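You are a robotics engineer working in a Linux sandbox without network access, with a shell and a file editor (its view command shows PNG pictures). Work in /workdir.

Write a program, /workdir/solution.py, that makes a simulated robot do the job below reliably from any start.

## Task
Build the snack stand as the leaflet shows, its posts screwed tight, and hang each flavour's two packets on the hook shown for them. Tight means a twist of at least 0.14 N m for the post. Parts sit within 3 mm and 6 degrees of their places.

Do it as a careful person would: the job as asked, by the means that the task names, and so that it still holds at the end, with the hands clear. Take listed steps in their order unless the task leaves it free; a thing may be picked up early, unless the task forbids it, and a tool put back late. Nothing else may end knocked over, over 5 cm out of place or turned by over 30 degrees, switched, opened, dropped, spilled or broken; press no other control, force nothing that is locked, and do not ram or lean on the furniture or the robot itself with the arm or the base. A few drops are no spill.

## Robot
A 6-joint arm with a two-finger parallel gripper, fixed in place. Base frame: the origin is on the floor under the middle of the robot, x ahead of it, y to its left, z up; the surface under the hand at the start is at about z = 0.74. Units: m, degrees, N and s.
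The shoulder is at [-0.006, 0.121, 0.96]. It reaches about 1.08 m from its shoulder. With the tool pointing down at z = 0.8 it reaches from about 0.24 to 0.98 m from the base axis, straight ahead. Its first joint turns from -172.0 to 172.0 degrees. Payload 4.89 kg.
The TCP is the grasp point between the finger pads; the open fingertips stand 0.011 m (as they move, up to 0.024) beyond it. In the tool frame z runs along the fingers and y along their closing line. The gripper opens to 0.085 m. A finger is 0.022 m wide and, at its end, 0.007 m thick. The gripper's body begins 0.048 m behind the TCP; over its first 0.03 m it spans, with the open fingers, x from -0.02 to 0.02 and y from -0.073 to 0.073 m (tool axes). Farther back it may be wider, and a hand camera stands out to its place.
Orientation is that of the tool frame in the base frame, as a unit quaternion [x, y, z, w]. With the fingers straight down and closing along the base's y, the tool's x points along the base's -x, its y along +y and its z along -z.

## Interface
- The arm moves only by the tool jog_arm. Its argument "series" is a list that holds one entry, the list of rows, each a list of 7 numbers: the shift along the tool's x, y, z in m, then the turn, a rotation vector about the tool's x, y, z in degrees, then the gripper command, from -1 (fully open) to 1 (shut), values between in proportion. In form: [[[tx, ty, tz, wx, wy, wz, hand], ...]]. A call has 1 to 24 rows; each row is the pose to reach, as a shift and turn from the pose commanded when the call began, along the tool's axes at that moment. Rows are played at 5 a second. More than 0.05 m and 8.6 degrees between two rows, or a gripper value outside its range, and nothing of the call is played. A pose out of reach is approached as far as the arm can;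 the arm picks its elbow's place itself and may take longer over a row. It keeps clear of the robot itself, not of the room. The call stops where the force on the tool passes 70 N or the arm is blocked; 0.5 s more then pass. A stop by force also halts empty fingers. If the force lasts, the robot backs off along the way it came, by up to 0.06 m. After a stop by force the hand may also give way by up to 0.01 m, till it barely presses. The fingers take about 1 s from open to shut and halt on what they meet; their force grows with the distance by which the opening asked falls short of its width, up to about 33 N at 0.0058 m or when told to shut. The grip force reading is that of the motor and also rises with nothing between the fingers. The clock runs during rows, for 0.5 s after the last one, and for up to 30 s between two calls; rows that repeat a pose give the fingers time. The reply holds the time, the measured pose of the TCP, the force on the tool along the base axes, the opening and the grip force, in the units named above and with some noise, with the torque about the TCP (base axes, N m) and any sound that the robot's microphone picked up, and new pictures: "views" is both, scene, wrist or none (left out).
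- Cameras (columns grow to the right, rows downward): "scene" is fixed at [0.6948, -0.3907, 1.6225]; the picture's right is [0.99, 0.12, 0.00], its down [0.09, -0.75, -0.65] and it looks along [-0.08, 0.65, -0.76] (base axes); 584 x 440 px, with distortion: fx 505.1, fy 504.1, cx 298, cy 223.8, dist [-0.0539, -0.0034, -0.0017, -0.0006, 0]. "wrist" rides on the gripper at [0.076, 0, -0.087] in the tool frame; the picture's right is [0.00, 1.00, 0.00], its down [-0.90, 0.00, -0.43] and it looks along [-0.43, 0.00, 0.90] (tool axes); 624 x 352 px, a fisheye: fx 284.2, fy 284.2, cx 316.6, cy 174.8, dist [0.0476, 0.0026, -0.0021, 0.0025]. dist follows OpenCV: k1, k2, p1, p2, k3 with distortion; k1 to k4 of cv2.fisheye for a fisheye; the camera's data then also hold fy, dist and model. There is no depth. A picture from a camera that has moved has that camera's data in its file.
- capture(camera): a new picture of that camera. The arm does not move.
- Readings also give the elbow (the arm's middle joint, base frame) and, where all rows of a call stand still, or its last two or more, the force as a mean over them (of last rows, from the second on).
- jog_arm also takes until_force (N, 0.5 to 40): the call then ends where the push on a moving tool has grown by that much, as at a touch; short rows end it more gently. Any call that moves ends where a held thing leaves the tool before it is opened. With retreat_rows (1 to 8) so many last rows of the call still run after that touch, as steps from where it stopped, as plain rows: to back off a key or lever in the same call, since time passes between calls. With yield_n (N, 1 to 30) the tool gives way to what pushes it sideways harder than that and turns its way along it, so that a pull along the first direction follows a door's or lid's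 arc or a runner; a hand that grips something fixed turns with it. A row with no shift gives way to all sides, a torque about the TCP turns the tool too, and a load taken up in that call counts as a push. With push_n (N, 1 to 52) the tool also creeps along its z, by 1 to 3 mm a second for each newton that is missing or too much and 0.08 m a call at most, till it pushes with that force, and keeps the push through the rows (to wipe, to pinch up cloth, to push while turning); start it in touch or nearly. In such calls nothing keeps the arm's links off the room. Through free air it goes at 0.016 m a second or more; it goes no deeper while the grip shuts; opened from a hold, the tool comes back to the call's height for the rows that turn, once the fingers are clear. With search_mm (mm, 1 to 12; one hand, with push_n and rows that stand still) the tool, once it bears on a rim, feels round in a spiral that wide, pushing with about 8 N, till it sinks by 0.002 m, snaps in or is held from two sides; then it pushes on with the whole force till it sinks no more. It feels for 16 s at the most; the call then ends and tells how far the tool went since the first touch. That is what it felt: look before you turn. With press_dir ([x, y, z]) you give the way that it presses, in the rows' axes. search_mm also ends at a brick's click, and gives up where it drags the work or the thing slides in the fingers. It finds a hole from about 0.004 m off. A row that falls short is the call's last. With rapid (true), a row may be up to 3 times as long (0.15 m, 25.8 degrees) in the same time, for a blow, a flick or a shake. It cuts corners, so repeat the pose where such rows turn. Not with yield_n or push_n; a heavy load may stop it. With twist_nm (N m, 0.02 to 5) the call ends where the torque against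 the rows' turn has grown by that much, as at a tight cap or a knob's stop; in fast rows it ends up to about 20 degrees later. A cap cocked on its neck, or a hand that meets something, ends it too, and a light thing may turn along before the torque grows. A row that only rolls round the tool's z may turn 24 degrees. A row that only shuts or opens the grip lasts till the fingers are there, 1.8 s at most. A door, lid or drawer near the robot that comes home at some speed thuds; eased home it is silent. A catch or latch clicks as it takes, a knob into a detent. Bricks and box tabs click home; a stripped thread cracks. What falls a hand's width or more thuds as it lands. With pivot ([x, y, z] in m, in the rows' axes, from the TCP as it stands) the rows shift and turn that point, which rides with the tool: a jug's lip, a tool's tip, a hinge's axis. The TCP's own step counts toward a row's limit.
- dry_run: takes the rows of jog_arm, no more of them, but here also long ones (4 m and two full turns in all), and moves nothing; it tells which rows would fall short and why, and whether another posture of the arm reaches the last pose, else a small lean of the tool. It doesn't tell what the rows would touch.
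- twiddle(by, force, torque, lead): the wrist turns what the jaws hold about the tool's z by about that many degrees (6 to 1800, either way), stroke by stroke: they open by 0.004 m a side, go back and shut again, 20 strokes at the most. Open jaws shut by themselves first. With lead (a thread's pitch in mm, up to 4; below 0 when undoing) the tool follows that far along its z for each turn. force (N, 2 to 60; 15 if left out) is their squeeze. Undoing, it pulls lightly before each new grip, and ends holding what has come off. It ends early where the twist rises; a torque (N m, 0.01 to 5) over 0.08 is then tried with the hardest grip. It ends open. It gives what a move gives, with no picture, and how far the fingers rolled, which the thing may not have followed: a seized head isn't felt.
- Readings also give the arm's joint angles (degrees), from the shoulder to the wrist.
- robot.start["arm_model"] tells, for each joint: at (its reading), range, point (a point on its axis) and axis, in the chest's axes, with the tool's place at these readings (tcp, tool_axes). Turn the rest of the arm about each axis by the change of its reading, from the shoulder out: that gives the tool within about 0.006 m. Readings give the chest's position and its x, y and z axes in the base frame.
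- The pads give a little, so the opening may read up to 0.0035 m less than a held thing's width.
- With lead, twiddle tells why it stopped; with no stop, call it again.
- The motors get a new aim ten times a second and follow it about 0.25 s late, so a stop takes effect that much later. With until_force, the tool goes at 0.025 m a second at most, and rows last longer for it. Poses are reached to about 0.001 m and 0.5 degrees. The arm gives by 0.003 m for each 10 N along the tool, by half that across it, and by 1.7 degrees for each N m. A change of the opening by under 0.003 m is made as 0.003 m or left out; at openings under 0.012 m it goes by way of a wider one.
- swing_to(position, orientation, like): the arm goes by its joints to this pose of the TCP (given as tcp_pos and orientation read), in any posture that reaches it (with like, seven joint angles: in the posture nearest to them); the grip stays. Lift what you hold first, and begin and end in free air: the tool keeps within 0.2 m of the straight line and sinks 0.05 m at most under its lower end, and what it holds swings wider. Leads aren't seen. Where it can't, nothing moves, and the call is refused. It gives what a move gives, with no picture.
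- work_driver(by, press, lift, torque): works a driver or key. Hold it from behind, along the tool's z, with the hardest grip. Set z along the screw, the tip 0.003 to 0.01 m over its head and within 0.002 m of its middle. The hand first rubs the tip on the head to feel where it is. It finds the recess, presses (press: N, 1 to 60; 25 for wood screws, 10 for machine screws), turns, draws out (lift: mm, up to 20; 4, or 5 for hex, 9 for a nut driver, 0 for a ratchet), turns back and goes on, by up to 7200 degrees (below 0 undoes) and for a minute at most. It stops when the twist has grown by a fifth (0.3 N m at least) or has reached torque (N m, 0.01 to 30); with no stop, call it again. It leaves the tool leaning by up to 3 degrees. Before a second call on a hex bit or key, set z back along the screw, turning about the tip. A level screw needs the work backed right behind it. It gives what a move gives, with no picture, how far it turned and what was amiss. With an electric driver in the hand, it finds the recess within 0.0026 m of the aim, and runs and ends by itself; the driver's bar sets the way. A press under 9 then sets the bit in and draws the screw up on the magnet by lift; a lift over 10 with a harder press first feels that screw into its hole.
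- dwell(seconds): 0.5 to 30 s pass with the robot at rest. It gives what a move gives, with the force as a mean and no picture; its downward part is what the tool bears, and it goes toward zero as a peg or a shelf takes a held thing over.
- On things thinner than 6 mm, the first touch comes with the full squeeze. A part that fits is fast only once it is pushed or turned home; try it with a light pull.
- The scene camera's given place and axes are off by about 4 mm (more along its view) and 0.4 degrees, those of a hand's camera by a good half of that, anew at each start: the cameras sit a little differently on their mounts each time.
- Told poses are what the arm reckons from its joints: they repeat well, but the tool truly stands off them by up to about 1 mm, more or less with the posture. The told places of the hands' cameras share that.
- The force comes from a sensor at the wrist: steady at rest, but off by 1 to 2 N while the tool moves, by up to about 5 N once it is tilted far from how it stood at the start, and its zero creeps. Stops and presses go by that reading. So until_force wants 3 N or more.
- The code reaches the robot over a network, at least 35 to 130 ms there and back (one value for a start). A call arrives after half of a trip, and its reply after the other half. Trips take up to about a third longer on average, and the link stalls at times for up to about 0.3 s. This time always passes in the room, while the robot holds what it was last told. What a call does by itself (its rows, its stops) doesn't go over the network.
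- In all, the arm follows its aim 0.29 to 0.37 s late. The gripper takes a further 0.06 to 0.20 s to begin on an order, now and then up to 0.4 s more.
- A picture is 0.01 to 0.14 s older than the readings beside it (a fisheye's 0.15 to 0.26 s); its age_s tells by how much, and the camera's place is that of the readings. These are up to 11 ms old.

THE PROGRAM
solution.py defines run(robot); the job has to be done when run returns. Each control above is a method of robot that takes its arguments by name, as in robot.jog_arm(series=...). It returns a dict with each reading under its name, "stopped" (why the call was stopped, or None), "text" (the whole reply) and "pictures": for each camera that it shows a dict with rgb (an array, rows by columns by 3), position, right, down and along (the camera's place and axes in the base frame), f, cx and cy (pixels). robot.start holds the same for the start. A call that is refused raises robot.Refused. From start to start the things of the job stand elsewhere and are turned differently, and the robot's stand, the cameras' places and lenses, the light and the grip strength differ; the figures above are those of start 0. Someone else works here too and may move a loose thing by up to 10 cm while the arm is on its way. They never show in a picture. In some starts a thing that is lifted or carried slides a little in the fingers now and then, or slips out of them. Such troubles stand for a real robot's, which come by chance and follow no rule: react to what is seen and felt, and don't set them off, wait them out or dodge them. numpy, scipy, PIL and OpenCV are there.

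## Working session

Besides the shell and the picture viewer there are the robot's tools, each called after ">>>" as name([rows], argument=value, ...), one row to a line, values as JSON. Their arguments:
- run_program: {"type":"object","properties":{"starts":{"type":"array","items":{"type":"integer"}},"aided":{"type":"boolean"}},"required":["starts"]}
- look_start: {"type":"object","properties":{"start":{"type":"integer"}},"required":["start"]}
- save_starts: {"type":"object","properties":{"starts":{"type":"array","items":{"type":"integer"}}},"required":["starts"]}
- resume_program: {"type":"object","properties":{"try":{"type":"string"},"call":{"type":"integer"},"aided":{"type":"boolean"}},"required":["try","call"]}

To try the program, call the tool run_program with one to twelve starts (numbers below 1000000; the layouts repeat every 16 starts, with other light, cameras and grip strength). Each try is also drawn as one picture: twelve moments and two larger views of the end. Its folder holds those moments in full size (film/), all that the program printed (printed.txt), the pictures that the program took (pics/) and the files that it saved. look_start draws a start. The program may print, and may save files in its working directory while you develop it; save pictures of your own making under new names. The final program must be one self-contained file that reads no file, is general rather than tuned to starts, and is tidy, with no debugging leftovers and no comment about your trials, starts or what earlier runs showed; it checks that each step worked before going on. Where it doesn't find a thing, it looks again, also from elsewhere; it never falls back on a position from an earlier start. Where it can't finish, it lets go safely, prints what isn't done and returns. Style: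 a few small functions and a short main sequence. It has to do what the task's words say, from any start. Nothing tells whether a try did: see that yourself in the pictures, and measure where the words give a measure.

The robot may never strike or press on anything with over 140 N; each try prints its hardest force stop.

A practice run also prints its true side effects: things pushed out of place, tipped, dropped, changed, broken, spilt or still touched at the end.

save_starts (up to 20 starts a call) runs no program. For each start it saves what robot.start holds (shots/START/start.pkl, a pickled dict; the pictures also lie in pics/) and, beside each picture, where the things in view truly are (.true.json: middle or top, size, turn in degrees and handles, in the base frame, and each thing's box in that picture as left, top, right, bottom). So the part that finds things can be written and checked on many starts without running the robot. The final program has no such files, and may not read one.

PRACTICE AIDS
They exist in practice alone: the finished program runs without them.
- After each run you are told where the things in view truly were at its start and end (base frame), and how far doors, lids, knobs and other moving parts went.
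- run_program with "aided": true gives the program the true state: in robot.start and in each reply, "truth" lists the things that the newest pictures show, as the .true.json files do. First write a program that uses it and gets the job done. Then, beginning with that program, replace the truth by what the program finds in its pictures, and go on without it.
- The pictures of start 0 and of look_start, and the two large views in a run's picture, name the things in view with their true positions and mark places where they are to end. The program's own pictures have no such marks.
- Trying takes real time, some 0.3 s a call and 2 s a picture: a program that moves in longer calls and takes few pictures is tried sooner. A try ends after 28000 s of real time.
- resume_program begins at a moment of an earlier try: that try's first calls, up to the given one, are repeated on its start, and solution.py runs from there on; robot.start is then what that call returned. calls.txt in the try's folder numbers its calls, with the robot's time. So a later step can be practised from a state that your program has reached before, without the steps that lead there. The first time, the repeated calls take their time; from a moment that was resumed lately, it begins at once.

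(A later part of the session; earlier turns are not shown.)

```bash
cd /workdir; ls; cat build.sh; wc -l src/*.py
```

```text
build.sh
dev
pics
runs
shots
solution.py
src
start0
tmp
#!/bin/bash
# build.sh [dev]: concatenates src into solution.py; "dev" appends the logging shim
cd /workdir; cat src/*.py > solution.py
[ -n "$1" ] && cat dev/shim.py >> solution.py; [ -n "$2" ] && cat dev/$2.py >> solution.py
python3 -c "import ast;ast.parse(open('solution.py').read())" && wc -l solution.py
   91 src/a_head.py
  147 src/b_shapes.py
  255 src/c_view.py
  244 src/d_search.py
  164 src/e_arm.py
  269 src/f_plan.py
  235 src/g_bench.py
  182 src/h_hand.py
  322 src/i_job.py
 1909 total
```

```bash
cd /workdir; cat src/a_head.py src/b_shapes.py src/c_view.py
```

```text
"""Builds the snack stand: posts, rail, hooks, two rounds of packets, head sign.

Every thing is a set of coloured convex parts. The same parts are used to find it
in the hand camera's pictures, to measure it in the fingers, and to keep clear of it.
Poses are 4 x 4 matrices in metres; shapes and offsets are written in millimetres.
"""
import contextlib
import itertools
from functools import cached_property, lru_cache

import cv2
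import numpy as np
from numpy.linalg import inv as inverse
from scipy.ndimage import map_coordinates
from scipy.spatial import ConvexHull
from scipy.spatial.transform import Rotation

cv2.setNumThreads(1)

MM = 0.001
TABLE = 0.74
UP = np.array([0.0, 0.0, 1.0])
FLAVOURS = ("blue", "black", "orange")  # aloo, pudina, ratlami: left to right on the leaflet
SEATS = (-79, 0, 79)


class Trouble(Exception):
    """A step did not work out."""


class OutOfReach(Trouble):
    """The arm did not get where it was told."""


# ---------------------------------------------------------------- poses

def pose(position=(0, 0, 0), rotation=np.eye(3)):
    matrix = np.eye(4)
    matrix[:3, :3], matrix[:3, 3] = rotation, position
    return matrix


def shift(x=0, y=0, z=0):
    return pose(np.array([x, y, z]) * MM)


def turn(axis, degrees):
    c, s = np.cos(np.radians(degrees)), np.sin(np.radians(degrees))
    i, j = {"x": (1, 2), "y": (2, 0), "z": (0, 1)}[axis]
    matrix = np.eye(4)
    matrix[i, i], matrix[i, j], matrix[j, i], matrix[j, j] = c, -s, s, c
    return matrix


def twist(step):
    """The pose given by a shift in millimetres and a rotation vector in degrees."""
    return pose(np.array(step[:3]) * MM, cv2.Rodrigues(np.radians(np.array(step[3:], float)))[0])


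def untwist(matrix):
    return np.r_[matrix[:3, 3] / MM, Rotation.from_matrix(matrix[:3, :3]).as_rotvec(degrees=True)]


def carry(matrix, points):
    return points @ matrix[:3, :3].T + matrix[:3, 3]


def unit(vectors):
    return vectors / (np.linalg.norm(vectors, axis=-1, keepdims=True) + 1e-12)


def cross(a, b):
    return np.array([a[1] * b[2] - a[2] * b[1], a[2] * b[0] - a[0] * b[2], a[0] * b[1] - a[1] * b[0]])


def gap(a, b):
    """The distance between two poses in millimetres."""
    return np.linalg.norm(a[:3, 3] - b[:3, 3]) / MM


def bearing(vector):
    return np.degrees(np.arctan2(vector[1], vector[0]))


def is_upright(matrix):
    return matrix[2, 2] > 0.9


def angle(a, b):
    return np.degrees(np.arccos(np.clip(unit(a) @ unit(b), -1, 1)))


# ---------------------------------------------------------------- shapes

class Part:
    """A convex piece of one colour. Pieces without a colour only hide and block."""

    def __init__(self, colour, corners):
        self.colour = colour
        self.hull = ConvexHull(np.array(corners, float) * MM)
        self.corners = self.hull.points[self.hull.vertices]
        self.planes = np.unique(self.hull.equations.round(6), axis=0)
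        self.centre = self.corners.mean(0)
        self.radius = np.linalg.norm(self.corners - self.centre, axis=1).max()

    @cached_property
    def skin(self):
        """Points spread over the surface, the closer the smaller the piece is."""
        spacing, triangles = max(4 * MM, self.radius / 16), self.hull.points[self.hull.simplices]
        points = []
        for triangle in triangles:
            n = int(np.linalg.norm(triangle - np.roll(triangle, 1, 0), axis=1).max() / spacing) + 1
            points.append(np.array([(i, j, n - i - j) for i in range(n + 1) for j in range(n + 1 - i)]) @ triangle / n)
        points = np.concatenate([self.corners, *points])
        spread = np.unique((points / spacing).round(), axis=0, return_index=True)[1]
        return points[np.r_[spread, np.setdiff1d(range(len(self.corners)), spread)]]

    def outline(self, eye):
        """Both ends of the edges that bound the piece as seen from eye."""
        hull = self.hull
        facing = hull.equations[:, :3] @ eye + hull.equations[:, 3] > 0
        face, corner = np.nonzero(facing[:, None] & ~facing[hull.neighbors])
        return [hull.points[hull.simplices[face, (corner + k) % 3]] for k in (1, 2)]


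def grid(*values):
    return list(itertools.product(*map(np.atleast_1d, values)))


def box(colour, xs, ys, zs):
    return Part(colour, grid(xs, ys, zs))


def rod(colour, start, end, diameter, end_diameter=None):
    axis = unit(np.subtract(end, start))
    a = unit(np.cross(axis, np.eye(3)[np.argmin(abs(axis))]))
    phases = np.arange(16)[:, None] * np.pi / 8
    ring = 0.506 * (np.cos(phases) * a + np.sin(phases) * np.cross(axis, a))
    return Part(colour, np.r_[start + ring * diameter, end + ring * (end_diameter or diameter)])


def pouch(colour, *sections):
    """A stretch of a packet's body from (height, thickness) sections shaped like a lens."""
    return Part(colour, [(x, side * (1 + (thickness / 2 - 1) * (1 - (x / 29) ** 2)), z)
                         for z, thickness in sections for x in np.linspace(-29, 29, 7) for side in (-1, 1)])


def sheet(xs, heights):
    """Points on the leaflet, which leans back."""
    return [(x, height / 2 - 96, height * 0.866) for x in xs for height in heights]


def packet_parts(colour):
    return [box(colour, (-29, 29), (-1, 1), (78, 108)), pouch(colour, (78, 2), (66, 11), (54, 15)),
            pouch("white", (54, 15), (43, 17)), pouch(colour, (43, 17), (0, 17)),
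            rod("not " + colour, (0, -0.1, HOLE), (0, 0.1, HOLE), 11.2)]


ENDS, HOLE = (-118, 118), 93  # where the posts stand, and how high a packet's hole is
BOARDS = ("hook board", "packet board")
FIXTURES, FLAT = (*BOARDS, "leaflet"), (*BOARDS, "foot")
SHAPES = {
    "foot": [box("red", (-135, 135), (-62.5, 62.5), (4, 8))]
    + [rod("not red", (x, 37.5, 8), (x, 37.5, 23), 8) for x in ENDS],
    "post": [rod("pale", (0, 0, 0), (0, 0, 114), 16), rod("black", (0, 0, 114), (0, 0, 130), 25),
             rod("metal", (0, 0, 130), (0, 0, 159), 9), rod("metal", (0, 0, 159), (0, 0, 167), 9, 4)],
    "rail": [box("red", (-110, 110), (-3, 3), (0, 20))] + [rod("red", (x, 0, 0), (x, 0, 20), 19) for x in ENDS]
    + [box("red", (x + d - 2, x + d + 2), (-3, 3), (20, 24)) for x in SEATS for d in (-12.3, 12.3)],
    "hook": [box("metal", (-9, 9), (-2.5, 2.5), (2, 17)), box("metal", (-9, 9), (-6.5, 6.5), (-19, 2)),
             rod("wire", (0, -6, -11), (0, -70, -11), 4), rod("wire", (0, -70, -11), (0, -82, -7.5), 4)],
    "sign": [box("yellow", (-128, 128), (-2, 2), (20, 73))]
    + [rod("yellow", (x, 0, 0), (x, 0, 20), 17) for x in ENDS],
    "hook board": [box("wood", (-135, 135), (-125, 125), (0, 10)), box(None, (-105, 105), (-34, -28), (10, 40))]
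    + [rod(None, (x, y, 10), (x, y, 24), 8) for x, y in grid(ENDS, (35, 100))],
    "packet board": [box("wood", (-125, 125), (-110, 110), (0, 10))]
    + [box(None, (-120, 120), (y - 18, y + 18), (10, 28)) for y in (-80, -5)]
    + [rod(None, (x, 80, 10), (x, 80, 24), 8) for x in (-60, 60)],
    "leaflet": [Part(None, [*sheet((-210, 210), (0, 306)), (-210, 97, 0), (210, 97, 0)]),
                Part("red", [*sheet((73, 196), (20, 76)), (135, -73, 42.5)])],
    **{colour: packet_parts(colour) for colour in FLAVOURS},
}


@lru_cache(None)
def squeezed(kind, width):
    """The parts of a packet that is pressed to this width."""
    return [Part(part.colour, part.corners / MM * (width / 58, 58 / width, 1)) for part in SHAPES[kind]]


def fingertip(width):
    """How far the fingertips stand beyond the TCP at this opening."""
    return 24.5 - 57.15 + np.sqrt(57.15 ** 2 - (width / 2 - 5.3) ** 2)


@lru_cache(None)
def hand_parts(width):
    """Pads, fingers, links and palm in the tool's frame at an opening in whole millimetres."""
    half, tip = width / 2 + 0.15, fingertip(width)
    pad = [(-11, tip), (7, tip), (11, tip - 3.7), (11, tip - 37.5), (-11, tip - 37.5)]
    links = [(8, [(half + 7, tip - 6), (half + 13, tip - 8), (half + 14, tip - 40), (half + 7, tip - 40)]),
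             (14, [(half + 2, tip - 39), (half + 31, tip - 41), (half + 31, tip - 54), (half + 2, tip - 54)]),
             (20, [(half + 1, tip - 44), (half + 13, tip - 40), (20, -95), (6, -95)]),
             (14, [(half + 20, tip - 48), (half + 31, tip - 48), (68, -95), (50, -100)])]
    return ([Part("black", [(x, side * y, z) for x, z in pad for y in (half, half + 6.5)]) for side in (-1, 1)]
            + [Part(None, [(x, side * y, z) for x in (-depth, depth) for y, z in outline])
               for side in (-1, 1) for depth, outline in links]
            + [box(None, (-21, 21), (-40, 40), (-100, -57))])


class Thing:
    def __init__(self, kind, where, parts=None):
        self.kind, self.pose, self.parts = kind, where, parts or SHAPES[kind]
        self.share = 0  # of its outline, when it was found

    def point(self, x=0, y=0, z=0):
        return carry(self.pose, np.array([x, y, z]) * MM)

    def centre(self):
        corners = np.concatenate([part.corners for part in self.parts])
        return carry(self.pose, (corners.min(0) + corners.max(0)) / 2)

    def skin(self):
        return carry(self.pose, np.concatenate([part.skin for part in self.parts]))

    def set_on_table(self, within=3):
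        """Lets a thing that is at about the table's height rest just on it."""
        height = self.skin()[:, 2].min() - TABLE
        if height < within * MM:
            self.pose = pose(-height * UP) @ self.pose

    def distances(self, points):
        """How far each point is outside the thing, in millimetres; a little less near corners."""
        local, least = carry(inverse(self.pose), points), np.full(len(points), 50 * MM)
        for part in self.parts:
            near = np.nonzero(((local - part.centre) ** 2).sum(1) < (part.radius + 30 * MM) ** 2)[0]
            least[near] = np.minimum(least[near], (part.planes[:, :3] @ local[near].T + part.planes[:, 3:]).max(0))
        return least / MM


# ---------------------------------------------------------------- pictures

# Each colour as soft ranges (out, in, in, out) of hue, saturation, value and chroma, the table being grey.
# Relief is how far a pixel differs from its surroundings.
COLOURS = {
    "red": dict(hue=(-35, -25, 7, 12), saturation=(0.15, 0.3), chroma=(0.08, 0.16)),
    "ridge": dict(hue=(-35, -25, 7, 12), saturation=(0.15, 0.3), chroma=(0.08, 0.16), relief=(0.03, 0.1)),
    "orange": dict(hue=(5, 10, 20, 25), saturation=(0.15, 0.3), chroma=(0.08, 0.16)),
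    "wood": dict(hue=(20, 25, 37, 42), saturation=(0.18, 0.28), chroma=(0.05, 0.1)),
    "yellow": dict(hue=(36, 42, 85, 95), saturation=(0.3, 0.45), chroma=(0.06, 0.12)),
    "blue": dict(hue=(214, 220, 250, 265), saturation=(0.17, 0.28), chroma=(0.06, 0.12)),
    "black": dict(value=(0.58, 0.38), chroma=(0.16, 0.1)),
    "white": dict(saturation=(0.25, 0.15), value=(0.4, 0.6)),
    "metal": dict(saturation=(0.3, 0.12), value=(0.25, 0.4)),
    "pale": dict(saturation=(0.5, 0.3), value=(0.15, 0.3)),
    "wire": dict(saturation=(0.35, 0.15), value=(0.2, 0.35), relief=(0.03, 0.1)),
    "table": dict(saturation=(0.08, 0.04), value=(0.4, 0.55)),
}


class Lens:
    """What is learnt about the hand camera: its true seat and the table's colour in it."""

    def __init__(self):
        self.seat = np.eye(4)
        self.grey = np.full(3, 175.0)

    def balance(self, views):
        """Takes the commonest pale colour next to the colourful things for the table's."""
        samples = []
        for view in views:
            _, saturation, value = cv2.split(cv2.cvtColor(view.rgb, cv2.COLOR_RGB2HSV))
            near = cv2.dilate(((saturation > 110) & (value > 80)).astype(np.uint8), np.ones((41, 41)))
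            samples.append(cv2.blur(view.rgb, (5, 5))[(near > 0) & (saturation < 70) & (value > 90)][::5])
        pale = np.concatenate(samples).astype(float)
        tint = pale[:, [0, 2]] / pale[:, [1]]
        counts, *bins = np.histogram2d(*tint.T, bins=60, range=[(0.7, 1.3)] * 2)
        peak = np.unravel_index(cv2.blur(counts, (3, 3)).argmax(), counts.shape)
        common = abs(tint - [edges[i] + 0.005 for edges, i in zip(bins, peak)]).max(1) < 0.025
        self.grey = np.percentile(pale[common], 65, axis=0)
        for view in views:
            view.maps.clear()


class View:
    """One picture of the hand camera, with the hand's place."""

    def __init__(self, reply, lens):
        self.data = reply["pictures"]["wrist"]
        self.rgb, self.lens, self.maps = self.data["rgb"], lens, {}
        axes = np.array([self.data[name] for name in ("right", "down", "along")]).T
        self.told = pose(self.data["position"], Rotation.from_matrix(axes).as_matrix())
        self.hand = Thing("hand", tool_pose(reply), hand_parts(round(reply["gripper_width"] / MM)))

    @property
    def eye(self):
        return (self.told @ self.lens.seat)[:3, 3]

    def project(self, points):
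        x, y, z = np.moveaxis(carry(inverse(self.told @ self.lens.seat), points), -1, 0)
        radius = np.hypot(x, y) + 1e-9
        a = np.minimum(np.arctan2(radius, z), 1.5)
        scale = a * np.polyval([*self.data["dist"][3::-1], 1], a * a) / radius
        return np.stack([self.data["f"] * x * scale + self.data["cx"],
                         self.data["fy"] * y * scale + self.data["cy"]], -1)

    def map(self, colour):
        """How well each pixel fits a colour, 0 to 255; "clear" is what the hand leaves open."""
        if colour.startswith("not "):
            return 255 - self.map(colour[4:])
        if colour not in self.maps:
            self.maps[colour] = self.area_past([]) if colour == "clear" else self.colour_area(colour)
        return self.maps[colour]

    def colour_area(self, colour):
        balanced = cv2.GaussianBlur((self.rgb / self.lens.grey).astype(np.float32), (3, 3), 0.6)
        hue, saturation, value = cv2.split(cv2.cvtColor(balanced, cv2.COLOR_RGB2HSV))
        measures = dict(hue=(hue + 60) % 360 - 60, saturation=saturation, value=value, chroma=saturation * value)
        if "relief" in COLOURS[colour]:
            measures["relief"] = abs(balanced - cv2.medianBlur(self.rgb, 21) / self.lens.grey).max(2)
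        fit = 255.0
        for name, bounds in COLOURS[colour].items():
            for out, within in (bounds[:2], bounds[:-3:-1])[:len(bounds) // 2]:
                fit = fit * np.clip((measures[name] - out) / (within - out), 0, 1)
        if "relief" in COLOURS[colour]:
            fit = cv2.morphologyEx(fit, cv2.MORPH_CLOSE, np.ones((3, 3)))
        return fit.astype(np.uint8)

    def area_past(self, screens):
        """The part of the picture that neither the hand nor these things cover."""
        area = np.zeros(self.rgb.shape[:2], np.uint8)
        cv2.circle(area, (round(self.data["cx"]), round(self.data["cy"])), 305, 255, -1)
        for thing in (self.hand, *screens):
            for part in thing.parts:
                pixels = self.project(carry(thing.pose, part.corners if thing is self.hand else part.skin))
                cv2.fillConvexPoly(area, cv2.convexHull(pixels.round().astype(np.int32)), 0)
        return cv2.erode(area, np.ones((5, 5)), borderValue=0)


def tool_pose(reply):
    return pose(reply["tcp_pos"], Rotation.from_quat(reply["orientation"]).as_matrix())


def sample(image, pixels):
    pixels = pixels.astype(np.float32)
    return cv2.remap(image, pixels[..., 0], pixels[..., 1], cv2.INTER_LINEAR).astype(np.float32)


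def first_hits(eye, rays, things):
    """How far each ray goes till it meets a part, and that part's colour."""
    distance, colour = np.full(len(rays), np.inf), np.full(len(rays), None)
    for thing in things:
        start, along = carry(inverse(thing.pose), eye), rays @ thing.pose[:3, :3]
        for part in thing.parts:
            offset = part.centre - start
            near = np.nonzero(offset @ offset - (along @ offset) ** 2 < part.radius ** 2)[0]
            if len(near):
                slope = along[near] @ part.planes[:, :3].T + 1e-12
                reach = -(part.planes[:, :3] @ start + part.planes[:, 3]) / slope
                enter = np.where(slope < 0, reach, 0).max(1)
                hit = (enter < np.where(slope > 0, reach, np.inf).min(1)) & (enter < distance[near])
                distance[near[hit]] = enter[hit]
                colour[near[hit]] = "black" if thing.kind == "hand" else part.colour
    return distance, colour


# ---------------------------------------------------------------- measuring by outlines

class Outline:
    """The points of a thing's outline that a view should show against another colour."""

    def __init__(self, thing, view, others):
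        self.thing, self.view = thing, view
        eye = carry(inverse(thing.pose), view.eye)
        points, outward, owners = [], [], []
        for part in (part for part in thing.parts if part.colour):
            a, b = part.outline(eye)
            spacing = max(0.014 * np.linalg.norm(part.centre - eye), part.radius / 20)
            ends = np.r_[0, np.cumsum(np.linalg.norm(b - a, axis=1))]
            steps = np.interp(np.arange(spacing / 2, ends[-1], spacing), ends, np.arange(len(ends)))
            edge = steps.astype(int)
            spots = a[edge] + (b - a)[edge] * (steps % 1)[:, None]
            across = unit(np.cross((b - a)[edge], spots - eye))
            points.append(spots)
            outward.append(across * np.sign((across * (spots - part.centre)).sum(1))[:, None])
            owners += [part] * len(spots)
        points, colours = np.concatenate(points), np.array([part.colour for part in owners])
        distance = np.linalg.norm(points - eye, axis=1)
        outward = np.concatenate(outward) * distance[:, None] / view.data["f"]
        keep = sample(view.map("clear"), view.project(carry(thing.pose, points))[None])[0] > 250
        keep |= thing is view.hand
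        scene = list(dict.fromkeys([thing, view.hand, *others]))
        for side in (-1, 2.5):
            depth, colour = first_hits(view.eye, unit(carry(thing.pose, points + side * outward) - view.eye), scene)
            keep &= depth > distance - np.where((side < 0) & (colour == colours), 25, 4) * MM
        keep &= np.array([own == f"not {behind}" if own.startswith("not ") else own != behind
                          for own, behind in zip(colours, colour)])
        self.points, self.outward, self.colours = points[keep], outward[keep], colours[keep]
        self.owners = np.array([id(part) for part in owners])[keep]

    def pixels(self, offset=0):
        return self.view.project(carry(self.thing.pose, self.points + offset))

    def match(self, reach):
        """Looks across the outline, reach pixels each way, for the edge with the right colour inside."""
        pixels = self.pixels()
        self.normals = unit(self.pixels(self.outward) - pixels)
        offsets = np.arange(-reach - 2, reach + 2.1, 0.5)
        lines = pixels[:, None] + self.normals[:, None] * offsets[:, None]
        shades = sample(self.view.rgb, lines) / self.view.lens.grey
        contrast = np.linalg.norm(shades[:, 5:-3] - shades[:, 3:-5], axis=2)
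        fits = np.zeros(lines.shape[:2])
        for colour in set(self.colours):
            fits[self.colours == colour] = sample(self.view.map(colour), lines[self.colours == colour]) / 255
        sameness = 0.5 if self.thing.kind == "rail" else 0.8  # the rail may be seen against the foot, which is as red
        score = contrast * np.clip(fits[:, :-8] - sameness * fits[:, 8:], 0, 1)
        best = (score / (1 + (offsets[4:-4] / reach) ** 2)).argmax(1)
        rows = np.arange(len(best))
        around = np.clip(best[:, None] + np.arange(-3, 4), 0, contrast.shape[1] - 1)
        weights = contrast[rows[:, None], around]
        weights = np.clip(weights - 0.6 * weights.max(1, keepdims=True), 1e-9, None)
        found = (offsets[4:-4][around] * weights).sum(1) / weights.sum(1)
        self.targets, self.valid = pixels + self.normals * found[:, None], score[rows, best] > 0.02

    def errors(self):
        return ((self.pixels() - self.targets) * self.normals).sum(1)[self.valid]


def adjust(outlines, place, spreads, reaches):
    """Finds the step for place(step) that lays the outlines on their edges; spreads bound each value."""
    spreads = np.array(spreads, float)
    step, free = np.zeros(len(spreads)), np.nonzero(spreads)[0]

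    def errors(trial):
        place(trial)
        return np.concatenate([outline.errors() for outline in outlines])

    for reach in reaches:
        for outline in outlines:
            outline.match(reach)
        error = errors(step)
        slopes = np.array([errors(step + 0.1 * np.eye(len(step))[i]) - error for i in free]).T / 0.1
        prior, change = np.diag(4 / spreads[free] ** 2), np.zeros(len(free))
        for tolerance in np.geomspace(reach, reach / 4, 5):
            weighted = slopes.T / (1 + ((error + slopes @ change) / tolerance) ** 2) ** 2
            change = -np.linalg.solve(weighted @ slopes + prior, weighted @ error + prior @ step[free])
        step[free] += change
        place(step)


def found_share(outlines, within):
    """How much of the outlines lies on edges; small parts count as much as large ones."""
    owners, counts = np.unique(np.concatenate([outline.owners for outline in outlines]), return_counts=True)
    hits = np.concatenate([outline.owners[outline.valid][abs(outline.errors()) < within] for outline in outlines])
    return np.average((hits == owners[:, None]).sum(1) / counts, weights=np.minimum(counts, 15))


def outlines_of(things, views, scene):
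    outlines = (Outline(thing, view, scene) for thing in things for view in views)
    return [outline for outline in outlines if len(outline.points) > 2]


def measure(group, views, scene, spreads, frame=None, reaches=(6, 4, 2, 2)):
    """Moves a rigid group of things onto its outline and tells what share of the outline was found.

    The spreads are the likely shifts (mm) and turns (degrees) along the frame's axes.
    The share is nan for a group that is out of sight.
    """
    frame = pose(group[0].centre()) if frame is None else frame
    relative = [inverse(frame) @ thing.pose for thing in group]
    outlines = outlines_of(group, views, scene + group)

    def place(step):
        moved = frame @ twist(step)
        for thing, local in zip(group, relative):
            thing.pose = moved @ local

    if sum(len(outline.points) for outline in outlines) < 15:
        return np.nan
    adjust(outlines, place, spreads, reaches)
    return found_share(outlines, 0.6 * reaches[-1])


def calibrate(lens, foot, views):
    """Finds the camera's true seat from the open fingers and from the foot, seen from many sides."""
    for reaches in ((12, 8, 5, 3), (3, 2, 2)):
        outlines = outlines_of([foot], views, []) + [Outline(view.hand, view, []) for view in views]
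        seat, start = lens.seat, foot.pose

        def place(step):
            lens.seat = seat @ twist(step[:6])
            foot.pose = start @ shift(*step[6:8]) @ turn("z", step[8])

        adjust(outlines, place, (10, 10, 10, 2, 2, 2, 20, 20, 5), reaches)
```

```bash
cd /workdir; cat src/d_search.py src/e_arm.py
```

```text
# ---------------------------------------------------------------- searching

def around(half_x, half_y, z, count=4):
    xs, ys = np.linspace(-half_x, half_x, count + 2)[1:-1], np.linspace(-half_y, half_y, count + 2)[1:-1]
    return grid((-half_x, half_x), ys, z) + grid(xs, (-half_y, half_y), z)


def packet_probes(colour):
    return [(colour, 3, grid((-24, -12, 12, 24), 0, (84, 102))), (colour, 2, grid((-23, 23), 0, (33, 66))),
            ("white", 1, grid((-20, -10, 0, 10, 20), 0, 48)),
            ("not " + colour, 3, grid((-37, 37), 0, (66, 102)) + grid((-20, 0, 20), 0, 118))]


# Spots on and beside each thing, as (colour, weight, points), that tell it from others.
PROBES = {
    "foot": [("red", 1, around(129, 57, 8)), ("not red", 1, around(142, 69, 8))],
    "post": [("black", 3, around(7, 7, 122, 2)), ("not black", 2, around(22, 22, 122, 2)),
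             ("wire", 2, grid(0, 0, (50, 75, 100, 140, 150, 160)))],
    "rail": [("ridge", 1, grid(np.linspace(-123, 123, 12), 0, 12)),
             ("not ridge", 1, grid((-90, -30, 30, 90), (-16, 16), 12) + grid((-135, 135), 0, 12))],
    "hook": [("wire", 2, grid((-5, 5), 0, (0, -12, 12))), ("wire", 3, grid(0, range(-75, -10, 10), -11)),
             ("not wire", 3, grid((-18, 18), 0, (-8, 12)) + grid((-10, 10), (-70, -50, -30), -11)
              + grid(0, (-70, -50, -30), (-21, -1)) + [(0, 16, 0), (0, -94, -5)])],
    "sign": [("yellow", 1, grid(np.linspace(-123, 123, 8), 0, (26, 68)) + grid(ENDS, 0, 10)),
             ("not yellow", 1, grid((-136, 136), 0, 68) + grid((-90, -30, 30, 90), 0, 86))],
    "hook board": [("wood", 1, around(129, 119, 10)), ("not wood", 1, around(142, 132, 10))],
    "packet board": [("wood", 1, around(119, 104, 10)), ("not wood", 1, around(132, 117, 10))],
    "leaflet": [("red", 2, sheet((-135, 0, 85, 135, 185), [25])), ("red", 1, sheet((-135, 0, 135), [112])),
                ("white", 2, sheet((-190, -80, -55, 55), (25, 112)))],
    **{colour: packet_probes(colour) for colour in FLAVOURS},
}

# How each thing usually stands or lies, above a point of the table.
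RESTS = {
    **dict.fromkeys(FIXTURES + ("foot",), [shift()]),
    **dict.fromkeys(("post", "rail", "sign"), [shift(z=10)]),
    **dict.fromkeys(FLAVOURS, [shift(z=5), shift(0, -54, 12) @ turn("x", -90)]),
    "hook": [shift(z=40) @ turn("x", 2)],
}
# How a thing that was dropped over the stand may have come to sit on it.
PERCHES = {"post": shift(z=14), "rail": shift(z=139), **dict.fromkeys(("hook", "sign"), shift(z=159)),
           **dict.fromkeys(FLAVOURS, shift(z=51))}
# How things may be set down on the table, as (cost, turn): upright, or lying on the way there.
# The raised sign leaves space for the fingers that hold it by a socket.
PARKED = {
    "post": [(0, shift()), (10, turn("y", -87.7))],
    "rail": [(0, shift()), (10, turn("x", 90)), (10, turn("x", -90))],
    "sign": [(0, shift()), (5, shift(z=5.5)), (10, turn("x", 97)), (10, turn("x", -97))],
    "hook": [(0, turn("x", 7)), (10, turn("x", -90))] + [(10, turn("x", 5) @ turn("y", side)) for side in (-90, 90)],
    **dict.fromkeys(FLAVOURS, [(0, shift())] + [(10, turn("x", side) @ shift(z=-54)) for side in (-90, 90)]),
}


class Chart:
    """Colours over a square of the table, level by level, as the views agree on them past the screens."""

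    CELL = 3 * MM

    def __init__(self, views, centre, half, screens=()):
        self.views, self.levels, self.size = views, {}, int(2 * half / self.CELL)
        self.origin = np.array([centre[0] - half, centre[1] - half, TABLE])
        self.areas = [view.area_past(screens) for view in views]

    def cells(self, points):
        return np.clip(((points - self.origin)[..., :2] / self.CELL).astype(np.int32), 0, self.size - 1)

    def level(self, colour, height):
        if (colour, height) not in self.levels:
            steps = np.arange(0, self.size + 2, 3) * self.CELL
            points = self.origin + np.stack(np.broadcast_arrays(steps[:, None], steps, height * MM), -1)
            fine = np.stack(np.meshgrid(*[np.arange(self.size) / 3] * 2), -1)
            total, seen = 0.0, 0.3
            for view, area in zip(self.views, self.areas):
                pixels = sample(view.project(points).astype(np.float32), fine)
                clear = sample(area, pixels) / 255
                total, seen = total + clear * sample(view.map(colour), pixels), seen + clear
            self.levels[colour, height] = (total / seen).astype(np.uint8)
        return self.levels[colour, height]


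def agreement(kind, means):
    """The score for the mean fit, 0 to 255, of each group of a thing's probes."""
    weights = [weight for _, weight, _ in PROBES[kind]]
    return np.prod([(0.05 + mean / 268) ** (weight / sum(weights)) for mean, weight in zip(means, weights)], axis=0)


def rested(chart, kind, rest):
    """Sets a resting thing on each cell of its colour, turned every way; gives the best scores and poses."""
    groups = [(colour, carry(rest, np.array(points) * MM)) for colour, _, points in PROBES[kind]]
    anchor = groups[0][1][0] * (1, 1, 0)
    extent = max(np.linalg.norm((points - anchor)[:, :2], axis=1).max() for _, points in groups)
    border = int(extent / chart.CELL) + 2
    levels = [[np.pad(chart.level(colour, 2 * round(z / MM / 2)), border) for z in points[:, 2]]
              for colour, points in groups]
    spread = np.ones((25, 25) if kind == "foot" else (3, 3))  # something may lie on the foot
    coloured = cv2.dilate(levels[0][0], spread)[border:-border, border:-border] > 70
    cells, width = np.flatnonzero(np.pad(coloured, border)), chart.size + 2 * border
    best, yaws = np.zeros((2, len(cells)))
    for yaw in np.linspace(0, 360, int(extent * 900), endpoint=False):
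        means, spin = [], turn("z", yaw)[:2, :3].T / chart.CELL
        for maps, (_, points) in zip(levels, groups):
            offsets = ((points - anchor) @ spin).round().astype(int) @ (width, 1)
            hits = sum(level.take(cells + offset).astype(np.uint16) for level, offset in zip(maps, offsets))
            means.append(hits / np.float32(len(maps)))
        score = agreement(kind, means)
        yaws[score > best] = yaw
        best = np.maximum(best, score)
    places = chart.origin + np.c_[cells // width - border, cells % width - border, 0 * cells] * chart.CELL
    return [(best[i], pose(places[i]) @ turn("z", yaws[i]) @ pose(-anchor) @ rest)
            for i in np.argsort(-best)[:1500] if best[i] > 0.35]


def tumbled(chart, kind, throws=100000, kept=400, steps=24):
    """Throws a thing at random on the cells of its colour and betters the best throws; gives scores and poses."""
    random, heights = np.random.default_rng(0), range(0, 210, round(chart.CELL / MM))
    solids = [np.stack([chart.level(colour, z) for z in heights], -1) for colour, _, _ in PROBES[kind]]
    probes = [np.array(points) * MM / chart.CELL for _, _, points in PROBES[kind]]
    middle, cells = probes[0].mean(0), np.argwhere(solids[0] > 90)
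    corners = ConvexHull(Thing(kind, pose()).skin() / chart.CELL - middle)
    corners = corners.points[np.unique((corners.points @ random.normal(size=(3, 40))).argmax(0))]
    if not len(cells):
        return []

    def scores(places, turns):
        turns = turns.as_matrix()
        spots = (np.moveaxis(places[:, :, None] + turns @ (points - middle).T, 1, 0) for points in probes)
        means = [map_coordinates(*pair, order=1, mode="nearest").mean(1) for pair in zip(solids, spots)]
        lowest = (places[:, 2:] + turns[:, 2] @ corners.T).min(1) * chart.CELL / MM
        return agreement(kind, means) * np.interp(lowest, (-9, -2, 12, 36, 180), (0.3, 1, 1, 0.9, 0.7))

    odds = (solids[0][tuple(cells.T)] / 255) ** 4 / (1 + (cells[:, 2] / 15) ** 2)
    turns = Rotation.from_quat(random.normal(size=(throws, 4)))
    places = random.choice(cells, throws, p=odds / odds.sum()) - turns.apply(random.choice(probes[0] - middle, throws))
    best = np.argsort(-scores(places, turns))[:kept]
    for size in np.geomspace(2, 0.4, 12):
        jolts = random.normal(size=(kept * steps, 6)) * np.tile(np.linspace(0, size, steps), kept)[:, None]
        places = places[best.repeat(steps)] + jolts[:, :3]
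        turns = Rotation.from_rotvec(jolts[:, 3:] / 8) * turns[best.repeat(steps)]
        score = scores(places, turns)
        best = score.reshape(kept, steps).argmax(1) + steps * np.arange(kept)
    return [(score[i], pose(chart.origin + (places[i] - turns[i].apply(middle)) * chart.CELL, turns[i].as_matrix()))
            for i in best]


def guesses(chart, kind, rests):
    """The likeliest distinct poses of such a thing, at these rests or, with none, lying anyhow; best first."""
    found = [match for rest in rests for match in rested(chart, kind, rest)] if rests else tumbled(chart, kind)
    marks = np.concatenate([part.corners[:1] for part in SHAPES[kind]])
    taken = np.zeros((0, *marks.shape))
    for score, where in sorted(found, key=lambda match: -match[0]):
        spots = carry(where, marks)
        if len(taken) < 100 and (np.linalg.norm(taken - spots, axis=2).max(1) > 20 * MM).all():
            taken = np.r_[taken, [spots]]
            yield score, Thing(kind, where)


LEVEL, LOOSE = (10, 10, 0, 0, 0, 10), (6, 6, 6, 12, 12, 12)
SURE, LIKELY, GONE = 0.7, 0.45, 0.35  # shares of an outline


def overlaps(thing, others):
    skin, below = thing.skin(), () if thing.kind in FIXTURES else FLAT
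    return any((other.distances(skin) < 2).mean() > 0.2 for other in others if other.kind not in below)


def lay_down(thing):
    """Turns a thing that all but rests on the table into that rest; tells whether there was one."""
    pivot = pose(thing.centre())
    for up in (thing.pose[:3, :3] @ rest[2, :3] for _, rest in PARKED[thing.kind]):
        twin = Thing(thing.kind, pivot @ twist([0, 0, 0, *np.degrees(cross(up, UP))]) @ inverse(pivot) @ thing.pose)
        twin.set_on_table(within=np.inf)
        if up[2] > 0.9 and abs(twin.skin() - thing.skin()).max() < 6 * MM:
            thing.pose = twin.pose
            return True
    return False


def fit(thing, views, scene, spreads):
    """Settles a guess on its outline and tells the share found."""
    measure([thing], views, scene, spreads)
    vague = thing.kind == "hook" or thing.kind == "sign" and not is_upright(thing.pose)
    if vague and lay_down(thing):  # these outlines tell little about the tilt
        spreads = LEVEL
    share = measure([thing], views, scene, spreads, reaches=(3, 2))
    if thing.kind not in FIXTURES + FLAT:
        thing.set_on_table()
    return np.nan_to_num(share)


def best_of(trials, count, known):
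    """Up to count things that are apart from the known ones and each other, out of (merit, thing) pairs."""
    found = []
    for _, thing in sorted(trials, key=lambda trial: -trial[0]):
        if len(found) < count and not overlaps(thing, known + found):
            found.append(thing)
    return found


def find(kind, count, chart, known):
    """Up to count things of a kind, at their usual rest, that are none of the known ones."""
    spreads = (10, 10, 5, 5, 5, 10) if kind in FLAVOURS else LEVEL if kind in FIXTURES + FLAT else (10, 10, 3, 1, 1, 10)
    found, fair = [], []
    fresh = ((score, thing) for score, thing in guesses(chart, kind, RESTS[kind]) if not overlaps(thing, known + found)
             and (kind not in FIXTURES or angle(thing.pose[:3, 1], thing.point() * (1, 1, 0)) < 90))
    for score, thing in itertools.islice(fresh, 6 + 2 * count):
        share = thing.share = fit(thing, chart.views, known + found, spreads)
        if share > SURE and kind not in BOARDS and not overlaps(thing, known + found):
            found.append(thing)
        elif share > LIKELY:
            fair.append((share + score, thing))
        if len(found) == count:
            break
    return found + best_of(fair, count - len(found), known + found)


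# Slim things, whose roll about their length a chart hardly tells: that axis, a point on it, and their sides.
SLIM = {"hook": ("y", (0, -40, -11), 4), "rail": ("x", (0, 0, 10), 4), "post": ("z", (0, 0, 0), 1)}


def rolls(thing):
    """A packet both ways round, or a slim thing with each of its sides turned up."""
    if thing.kind in FLAVOURS:
        return [thing, Thing(thing.kind, thing.pose @ shift(z=100) @ turn("y", 180))]
    if thing.kind not in SLIM:
        return [thing]
    axis, point, sides = SLIM[thing.kind]
    poses = [thing.pose @ shift(*point) @ turn(axis, degrees) @ inverse(shift(*point)) for degrees in range(360)]
    first = np.argmax([where[2, 0 if axis == "z" else 2] for where in poses])
    return [Thing(thing.kind, poses[(first + 90 * side) % 360]) for side in range(sides)]


def find_anyhow(kind, count, chart, known):
    """Up to count things of a kind that may have fallen and are none of the known ones."""
    trials, scene = [], [thing for thing in known if thing.kind != "foot"]
    for rests, tries in ((RESTS[kind], 2 + 2 * count), ([PERCHES[kind]], 2), ([], 6 + 2 * count)):
        fresh = (guess for guess in guesses(chart, kind, rests) if not overlaps(guess[1], known))
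        for score, guess in itertools.islice(fresh, tries):
            for thing in rolls(guess):
                thing.share = fit(thing, chart.views, scene, LOOSE)
                if thing.share > LIKELY:
                    trials.append((thing.share + score / 2, thing))
    return best_of(trials, count, known)


# ---------------------------------------------------------------- the arm

DOWN = turn("y", 180)
SHOULDER = np.array([0.06, 0.0, 0.96])
STRETCH, ROLL, STEEP = 0.812, 168, -0.45  # limits of the arm's length, the wrist's roll, the tool's upward part
UPPER_ARM, FOREARM, REARING = 0.425, 0.392, 112  # their lengths, and how far the upper arm may be raised backward
EYE, SIGHT = np.array([0.076, 0, -0.087]), np.array([-0.43, 0, 0.903])  # the camera's place and view on the tool
WIDE = 85  # the widest opening
PRESS = 4  # newtons, for rubbing and wiping


class Posture:
    """How the arm stands for a pose of the tool."""

    def __init__(self, tool):
        outer = tool[:3, 3] - 0.2422 * tool[:3, 2]
        x, y, _ = outer - SHOULDER
        swing = np.arctan2(y, x) - np.arcsin(0.134 / max(np.hypot(x, y), 0.134))
        self.side = np.array([-np.sin(swing), np.cos(swing), 0])
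        link = unit(cross(tool[:3, 2], self.side))
        inner = outer - 0.1 * link - 0.134 * self.side
        self.stretch = np.linalg.norm(inner - SHOULDER)
        bend = np.arccos(min((UPPER_ARM ** 2 + self.stretch ** 2 - FOREARM ** 2) / (2 * UPPER_ARM * self.stretch), 1))
        rearing = bend + np.arcsin((inner - SHOULDER)[2] / self.stretch)
        elbow = SHOULDER + UPPER_ARM * (np.cos(rearing) * cross(self.side, UP) + np.sin(rearing) * UP)
        self.joints = [outer, outer - 0.1 * link, inner, elbow]
        self.roll = np.degrees(np.arctan2(link @ tool[:3, 1], -link @ tool[:3, 0]))
        self.slant = 4 * (1 + tool[2, 2]) ** 2
        self.strain = abs(self.roll) / 1000 + self.slant
        self.cramped = self.stretch < 0.25 or np.degrees(rearing) > REARING
        self.possible = bool(not self.cramped and self.stretch < STRETCH and abs(self.roll) < ROLL
                             and abs(tool[:3, 2] @ self.side) < 0.8 and tool[2, 2] < STEEP)


def rolled(tool, roll):
    return tool @ turn("z", roll - Posture(tool).roll)


def lifted(tool, load, height):
    """The pose raised till the load's points are at that height, leaning as the arm's length requires."""
    points, lean = carry(tool, load), 0
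    pivot, side = pose(points[points[:, 2].argmin()]), Posture(tool).side
    for _ in range(45):
        high = pivot @ twist([0, 0, 0, *(lean * side)]) @ inverse(pivot) @ tool
        high[2, 3] += max(height - carry(high, load)[:, 2].min(), 0)
        posture = Posture(high)
        if posture.stretch < STRETCH and not posture.cramped:
            break
        lean += 1 if posture.cramped else -1
    return high


def ascent(tool, load, height):
    """Poses straight up from this one till the load is at that height."""
    lowest = carry(tool, load)[:, 2].min()
    levels = np.linspace(lowest, height, max(int((height - lowest) / 0.04) + 2, 0))
    return [tool] + [lifted(tool, load, level) for level in levels[1:]]


def crossing(start, end):
    """Poses from one place to another that go round the base and keep the wrist's roll within its range."""
    ends = np.array([[*tool[:3, 3], *tool[:3, 2], Posture(tool).roll, np.hypot(*tool[:2, 3])] for tool in (start, end)])
    change = ends[1] - ends[0]
    turning = np.hypot(abs(change[6]) + abs(bearing(start[:3, 3]) - bearing(end[:3, 3])), angle(*ends[:, 3:6]))
    for values in np.linspace(*ends, int(max(np.linalg.norm(change[:3]) / 0.042, turning / 6)) + 2):
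        values[:2] *= max(min(values[7], 0.55) / np.hypot(*values[:2]), 1)
        z = unit(values[3:6])
        y = unit(cross(z, (1, 0, 0)))
        yield rolled(pose(values[:3], np.c_[cross(y, z), y, z]), values[6])


class Arm:
    """Moves the robot and keeps track of the pose and opening that it was told."""

    def __init__(self, robot):
        self.robot, self.reply, self.opening = robot, robot.start, WIDE
        self.aim = self.tool
        self.carried = None  # the width of what is being carried

    @property
    def tool(self):
        return tool_pose(self.reply)

    @property
    def width(self):
        return self.reply["gripper_width"] / MM

    def grips(self, width):
        """Whether the fingers press on something that wide."""
        return max(width - 9, width / 2) < self.width < width + 2 and self.reply["gripper_force"] > 0.8

    def jog(self, poses, views="none", **guard):
        """One call; gives the reason if it ended early."""
        steps = [untwist(inverse(self.aim) @ tool) for tool in poses]
        rows = [[*map(float, step * (MM, MM, MM, 1, 1, 1)), 1 - 2 * self.opening / WIDE] for step in steps]
        try:
            self.reply = self.robot.jog_arm(series=[rows], views=views, **guard)
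        except self.robot.Refused as refusal:
            raise Trouble(refusal) from refusal
        stopped = self.reply["stopped"] or ""
        free = not stopped and "push_n" not in guard
        short = free and gap(self.tool, poses[-1]) > 12
        self.aim = poses[-1] if free and not short and "out of reach" not in self.reply["text"] else self.tool
        if self.carried and not self.grips(self.carried):
            raise Trouble("the thing has slipped out of the fingers")
        if short:
            raise OutOfReach("the arm fell short")
        return stopped

    def follow(self, poses, stride=45, **guard):
        """Goes through the poses in strides of so many millimetres; tells whether a touch ended it."""
        rows = []
        for start, end in zip([self.aim, *poses], poses):
            step = untwist(inverse(start) @ end)
            effort = max(np.linalg.norm(step[:3]) / stride, np.linalg.norm(step[3:]) / 6.5)
            rows += [start @ twist(step * share) for share in np.linspace(0, 1, int(effort + 1.999))[1:]]
        for first in range(0, len(rows), 22):
            stopped = self.jog(rows[first:first + 22], **guard)
            if "left the tool" in stopped:  # a soft thing that gives may read so too; jog checks the grip
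                steps = [np.linalg.norm(untwist(inverse(self.aim) @ row)) for row in rows[first:first + 22]]
                return self.follow(rows[first + np.argmin(steps) + 1:], stride, **guard)
            if stopped and guard:
                return True
            if stopped:
                raise Trouble(stopped)
        return False

    def settle(self, tool):
        """Goes to a pose nearby and allows for what the readings show to be left."""
        self.follow([tool], stride=15)
        self.jog([tool] * 2)
        self.aim = self.aim @ twist(untwist(inverse(self.aim) @ self.tool) * 0.7)

    def rub(self, sweep):
        """Slides to and fro by a vector while pressing lightly."""
        shares = np.interp(np.arange(1, 25), (0, 6, 18, 24), (0, 1, -1, 0))
        self.jog([pose(share * sweep) @ self.aim for share in shares], push_n=PRESS, yield_n=PRESS)

    def wipe(self, vector):
        """Comes down on what is under the fingers and slides by a vector while pressing on it lightly."""
        press = max(PRESS + self.reply["contact_force"][2], 1)  # the sensor's zero moves as the tool leans
        self.follow([shift(z=-10) @ self.aim], stride=2.5, until_force=3)
        calls = int(np.linalg.norm(vector) / 0.06) + 1
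        for _ in range(calls):
            self.jog([pose(share * vector / calls) @ self.aim for share in np.linspace(0, 1, 24)],
                     push_n=press, yield_n=10, press_dir=(-self.aim[2, :3]).tolist())

    def grip(self, opening):
        self.opening, self.carried = opening, None
        for _ in range(4):
            if not self.jog([self.aim] * 3):
                break

    def picture(self):
        self.jog([self.aim] * 2, views="wrist")
        return self.reply

    def tighten(self):
        """Screws down what is between the fingers; tells whether it came tight."""
        self.reply = self.robot.twiddle(by=1800, lead=1.25, torque=0.2, force=20)
        self.aim, self.opening = self.tool, round(self.width)
        return "rose to the torque" in self.reply["text"]
```

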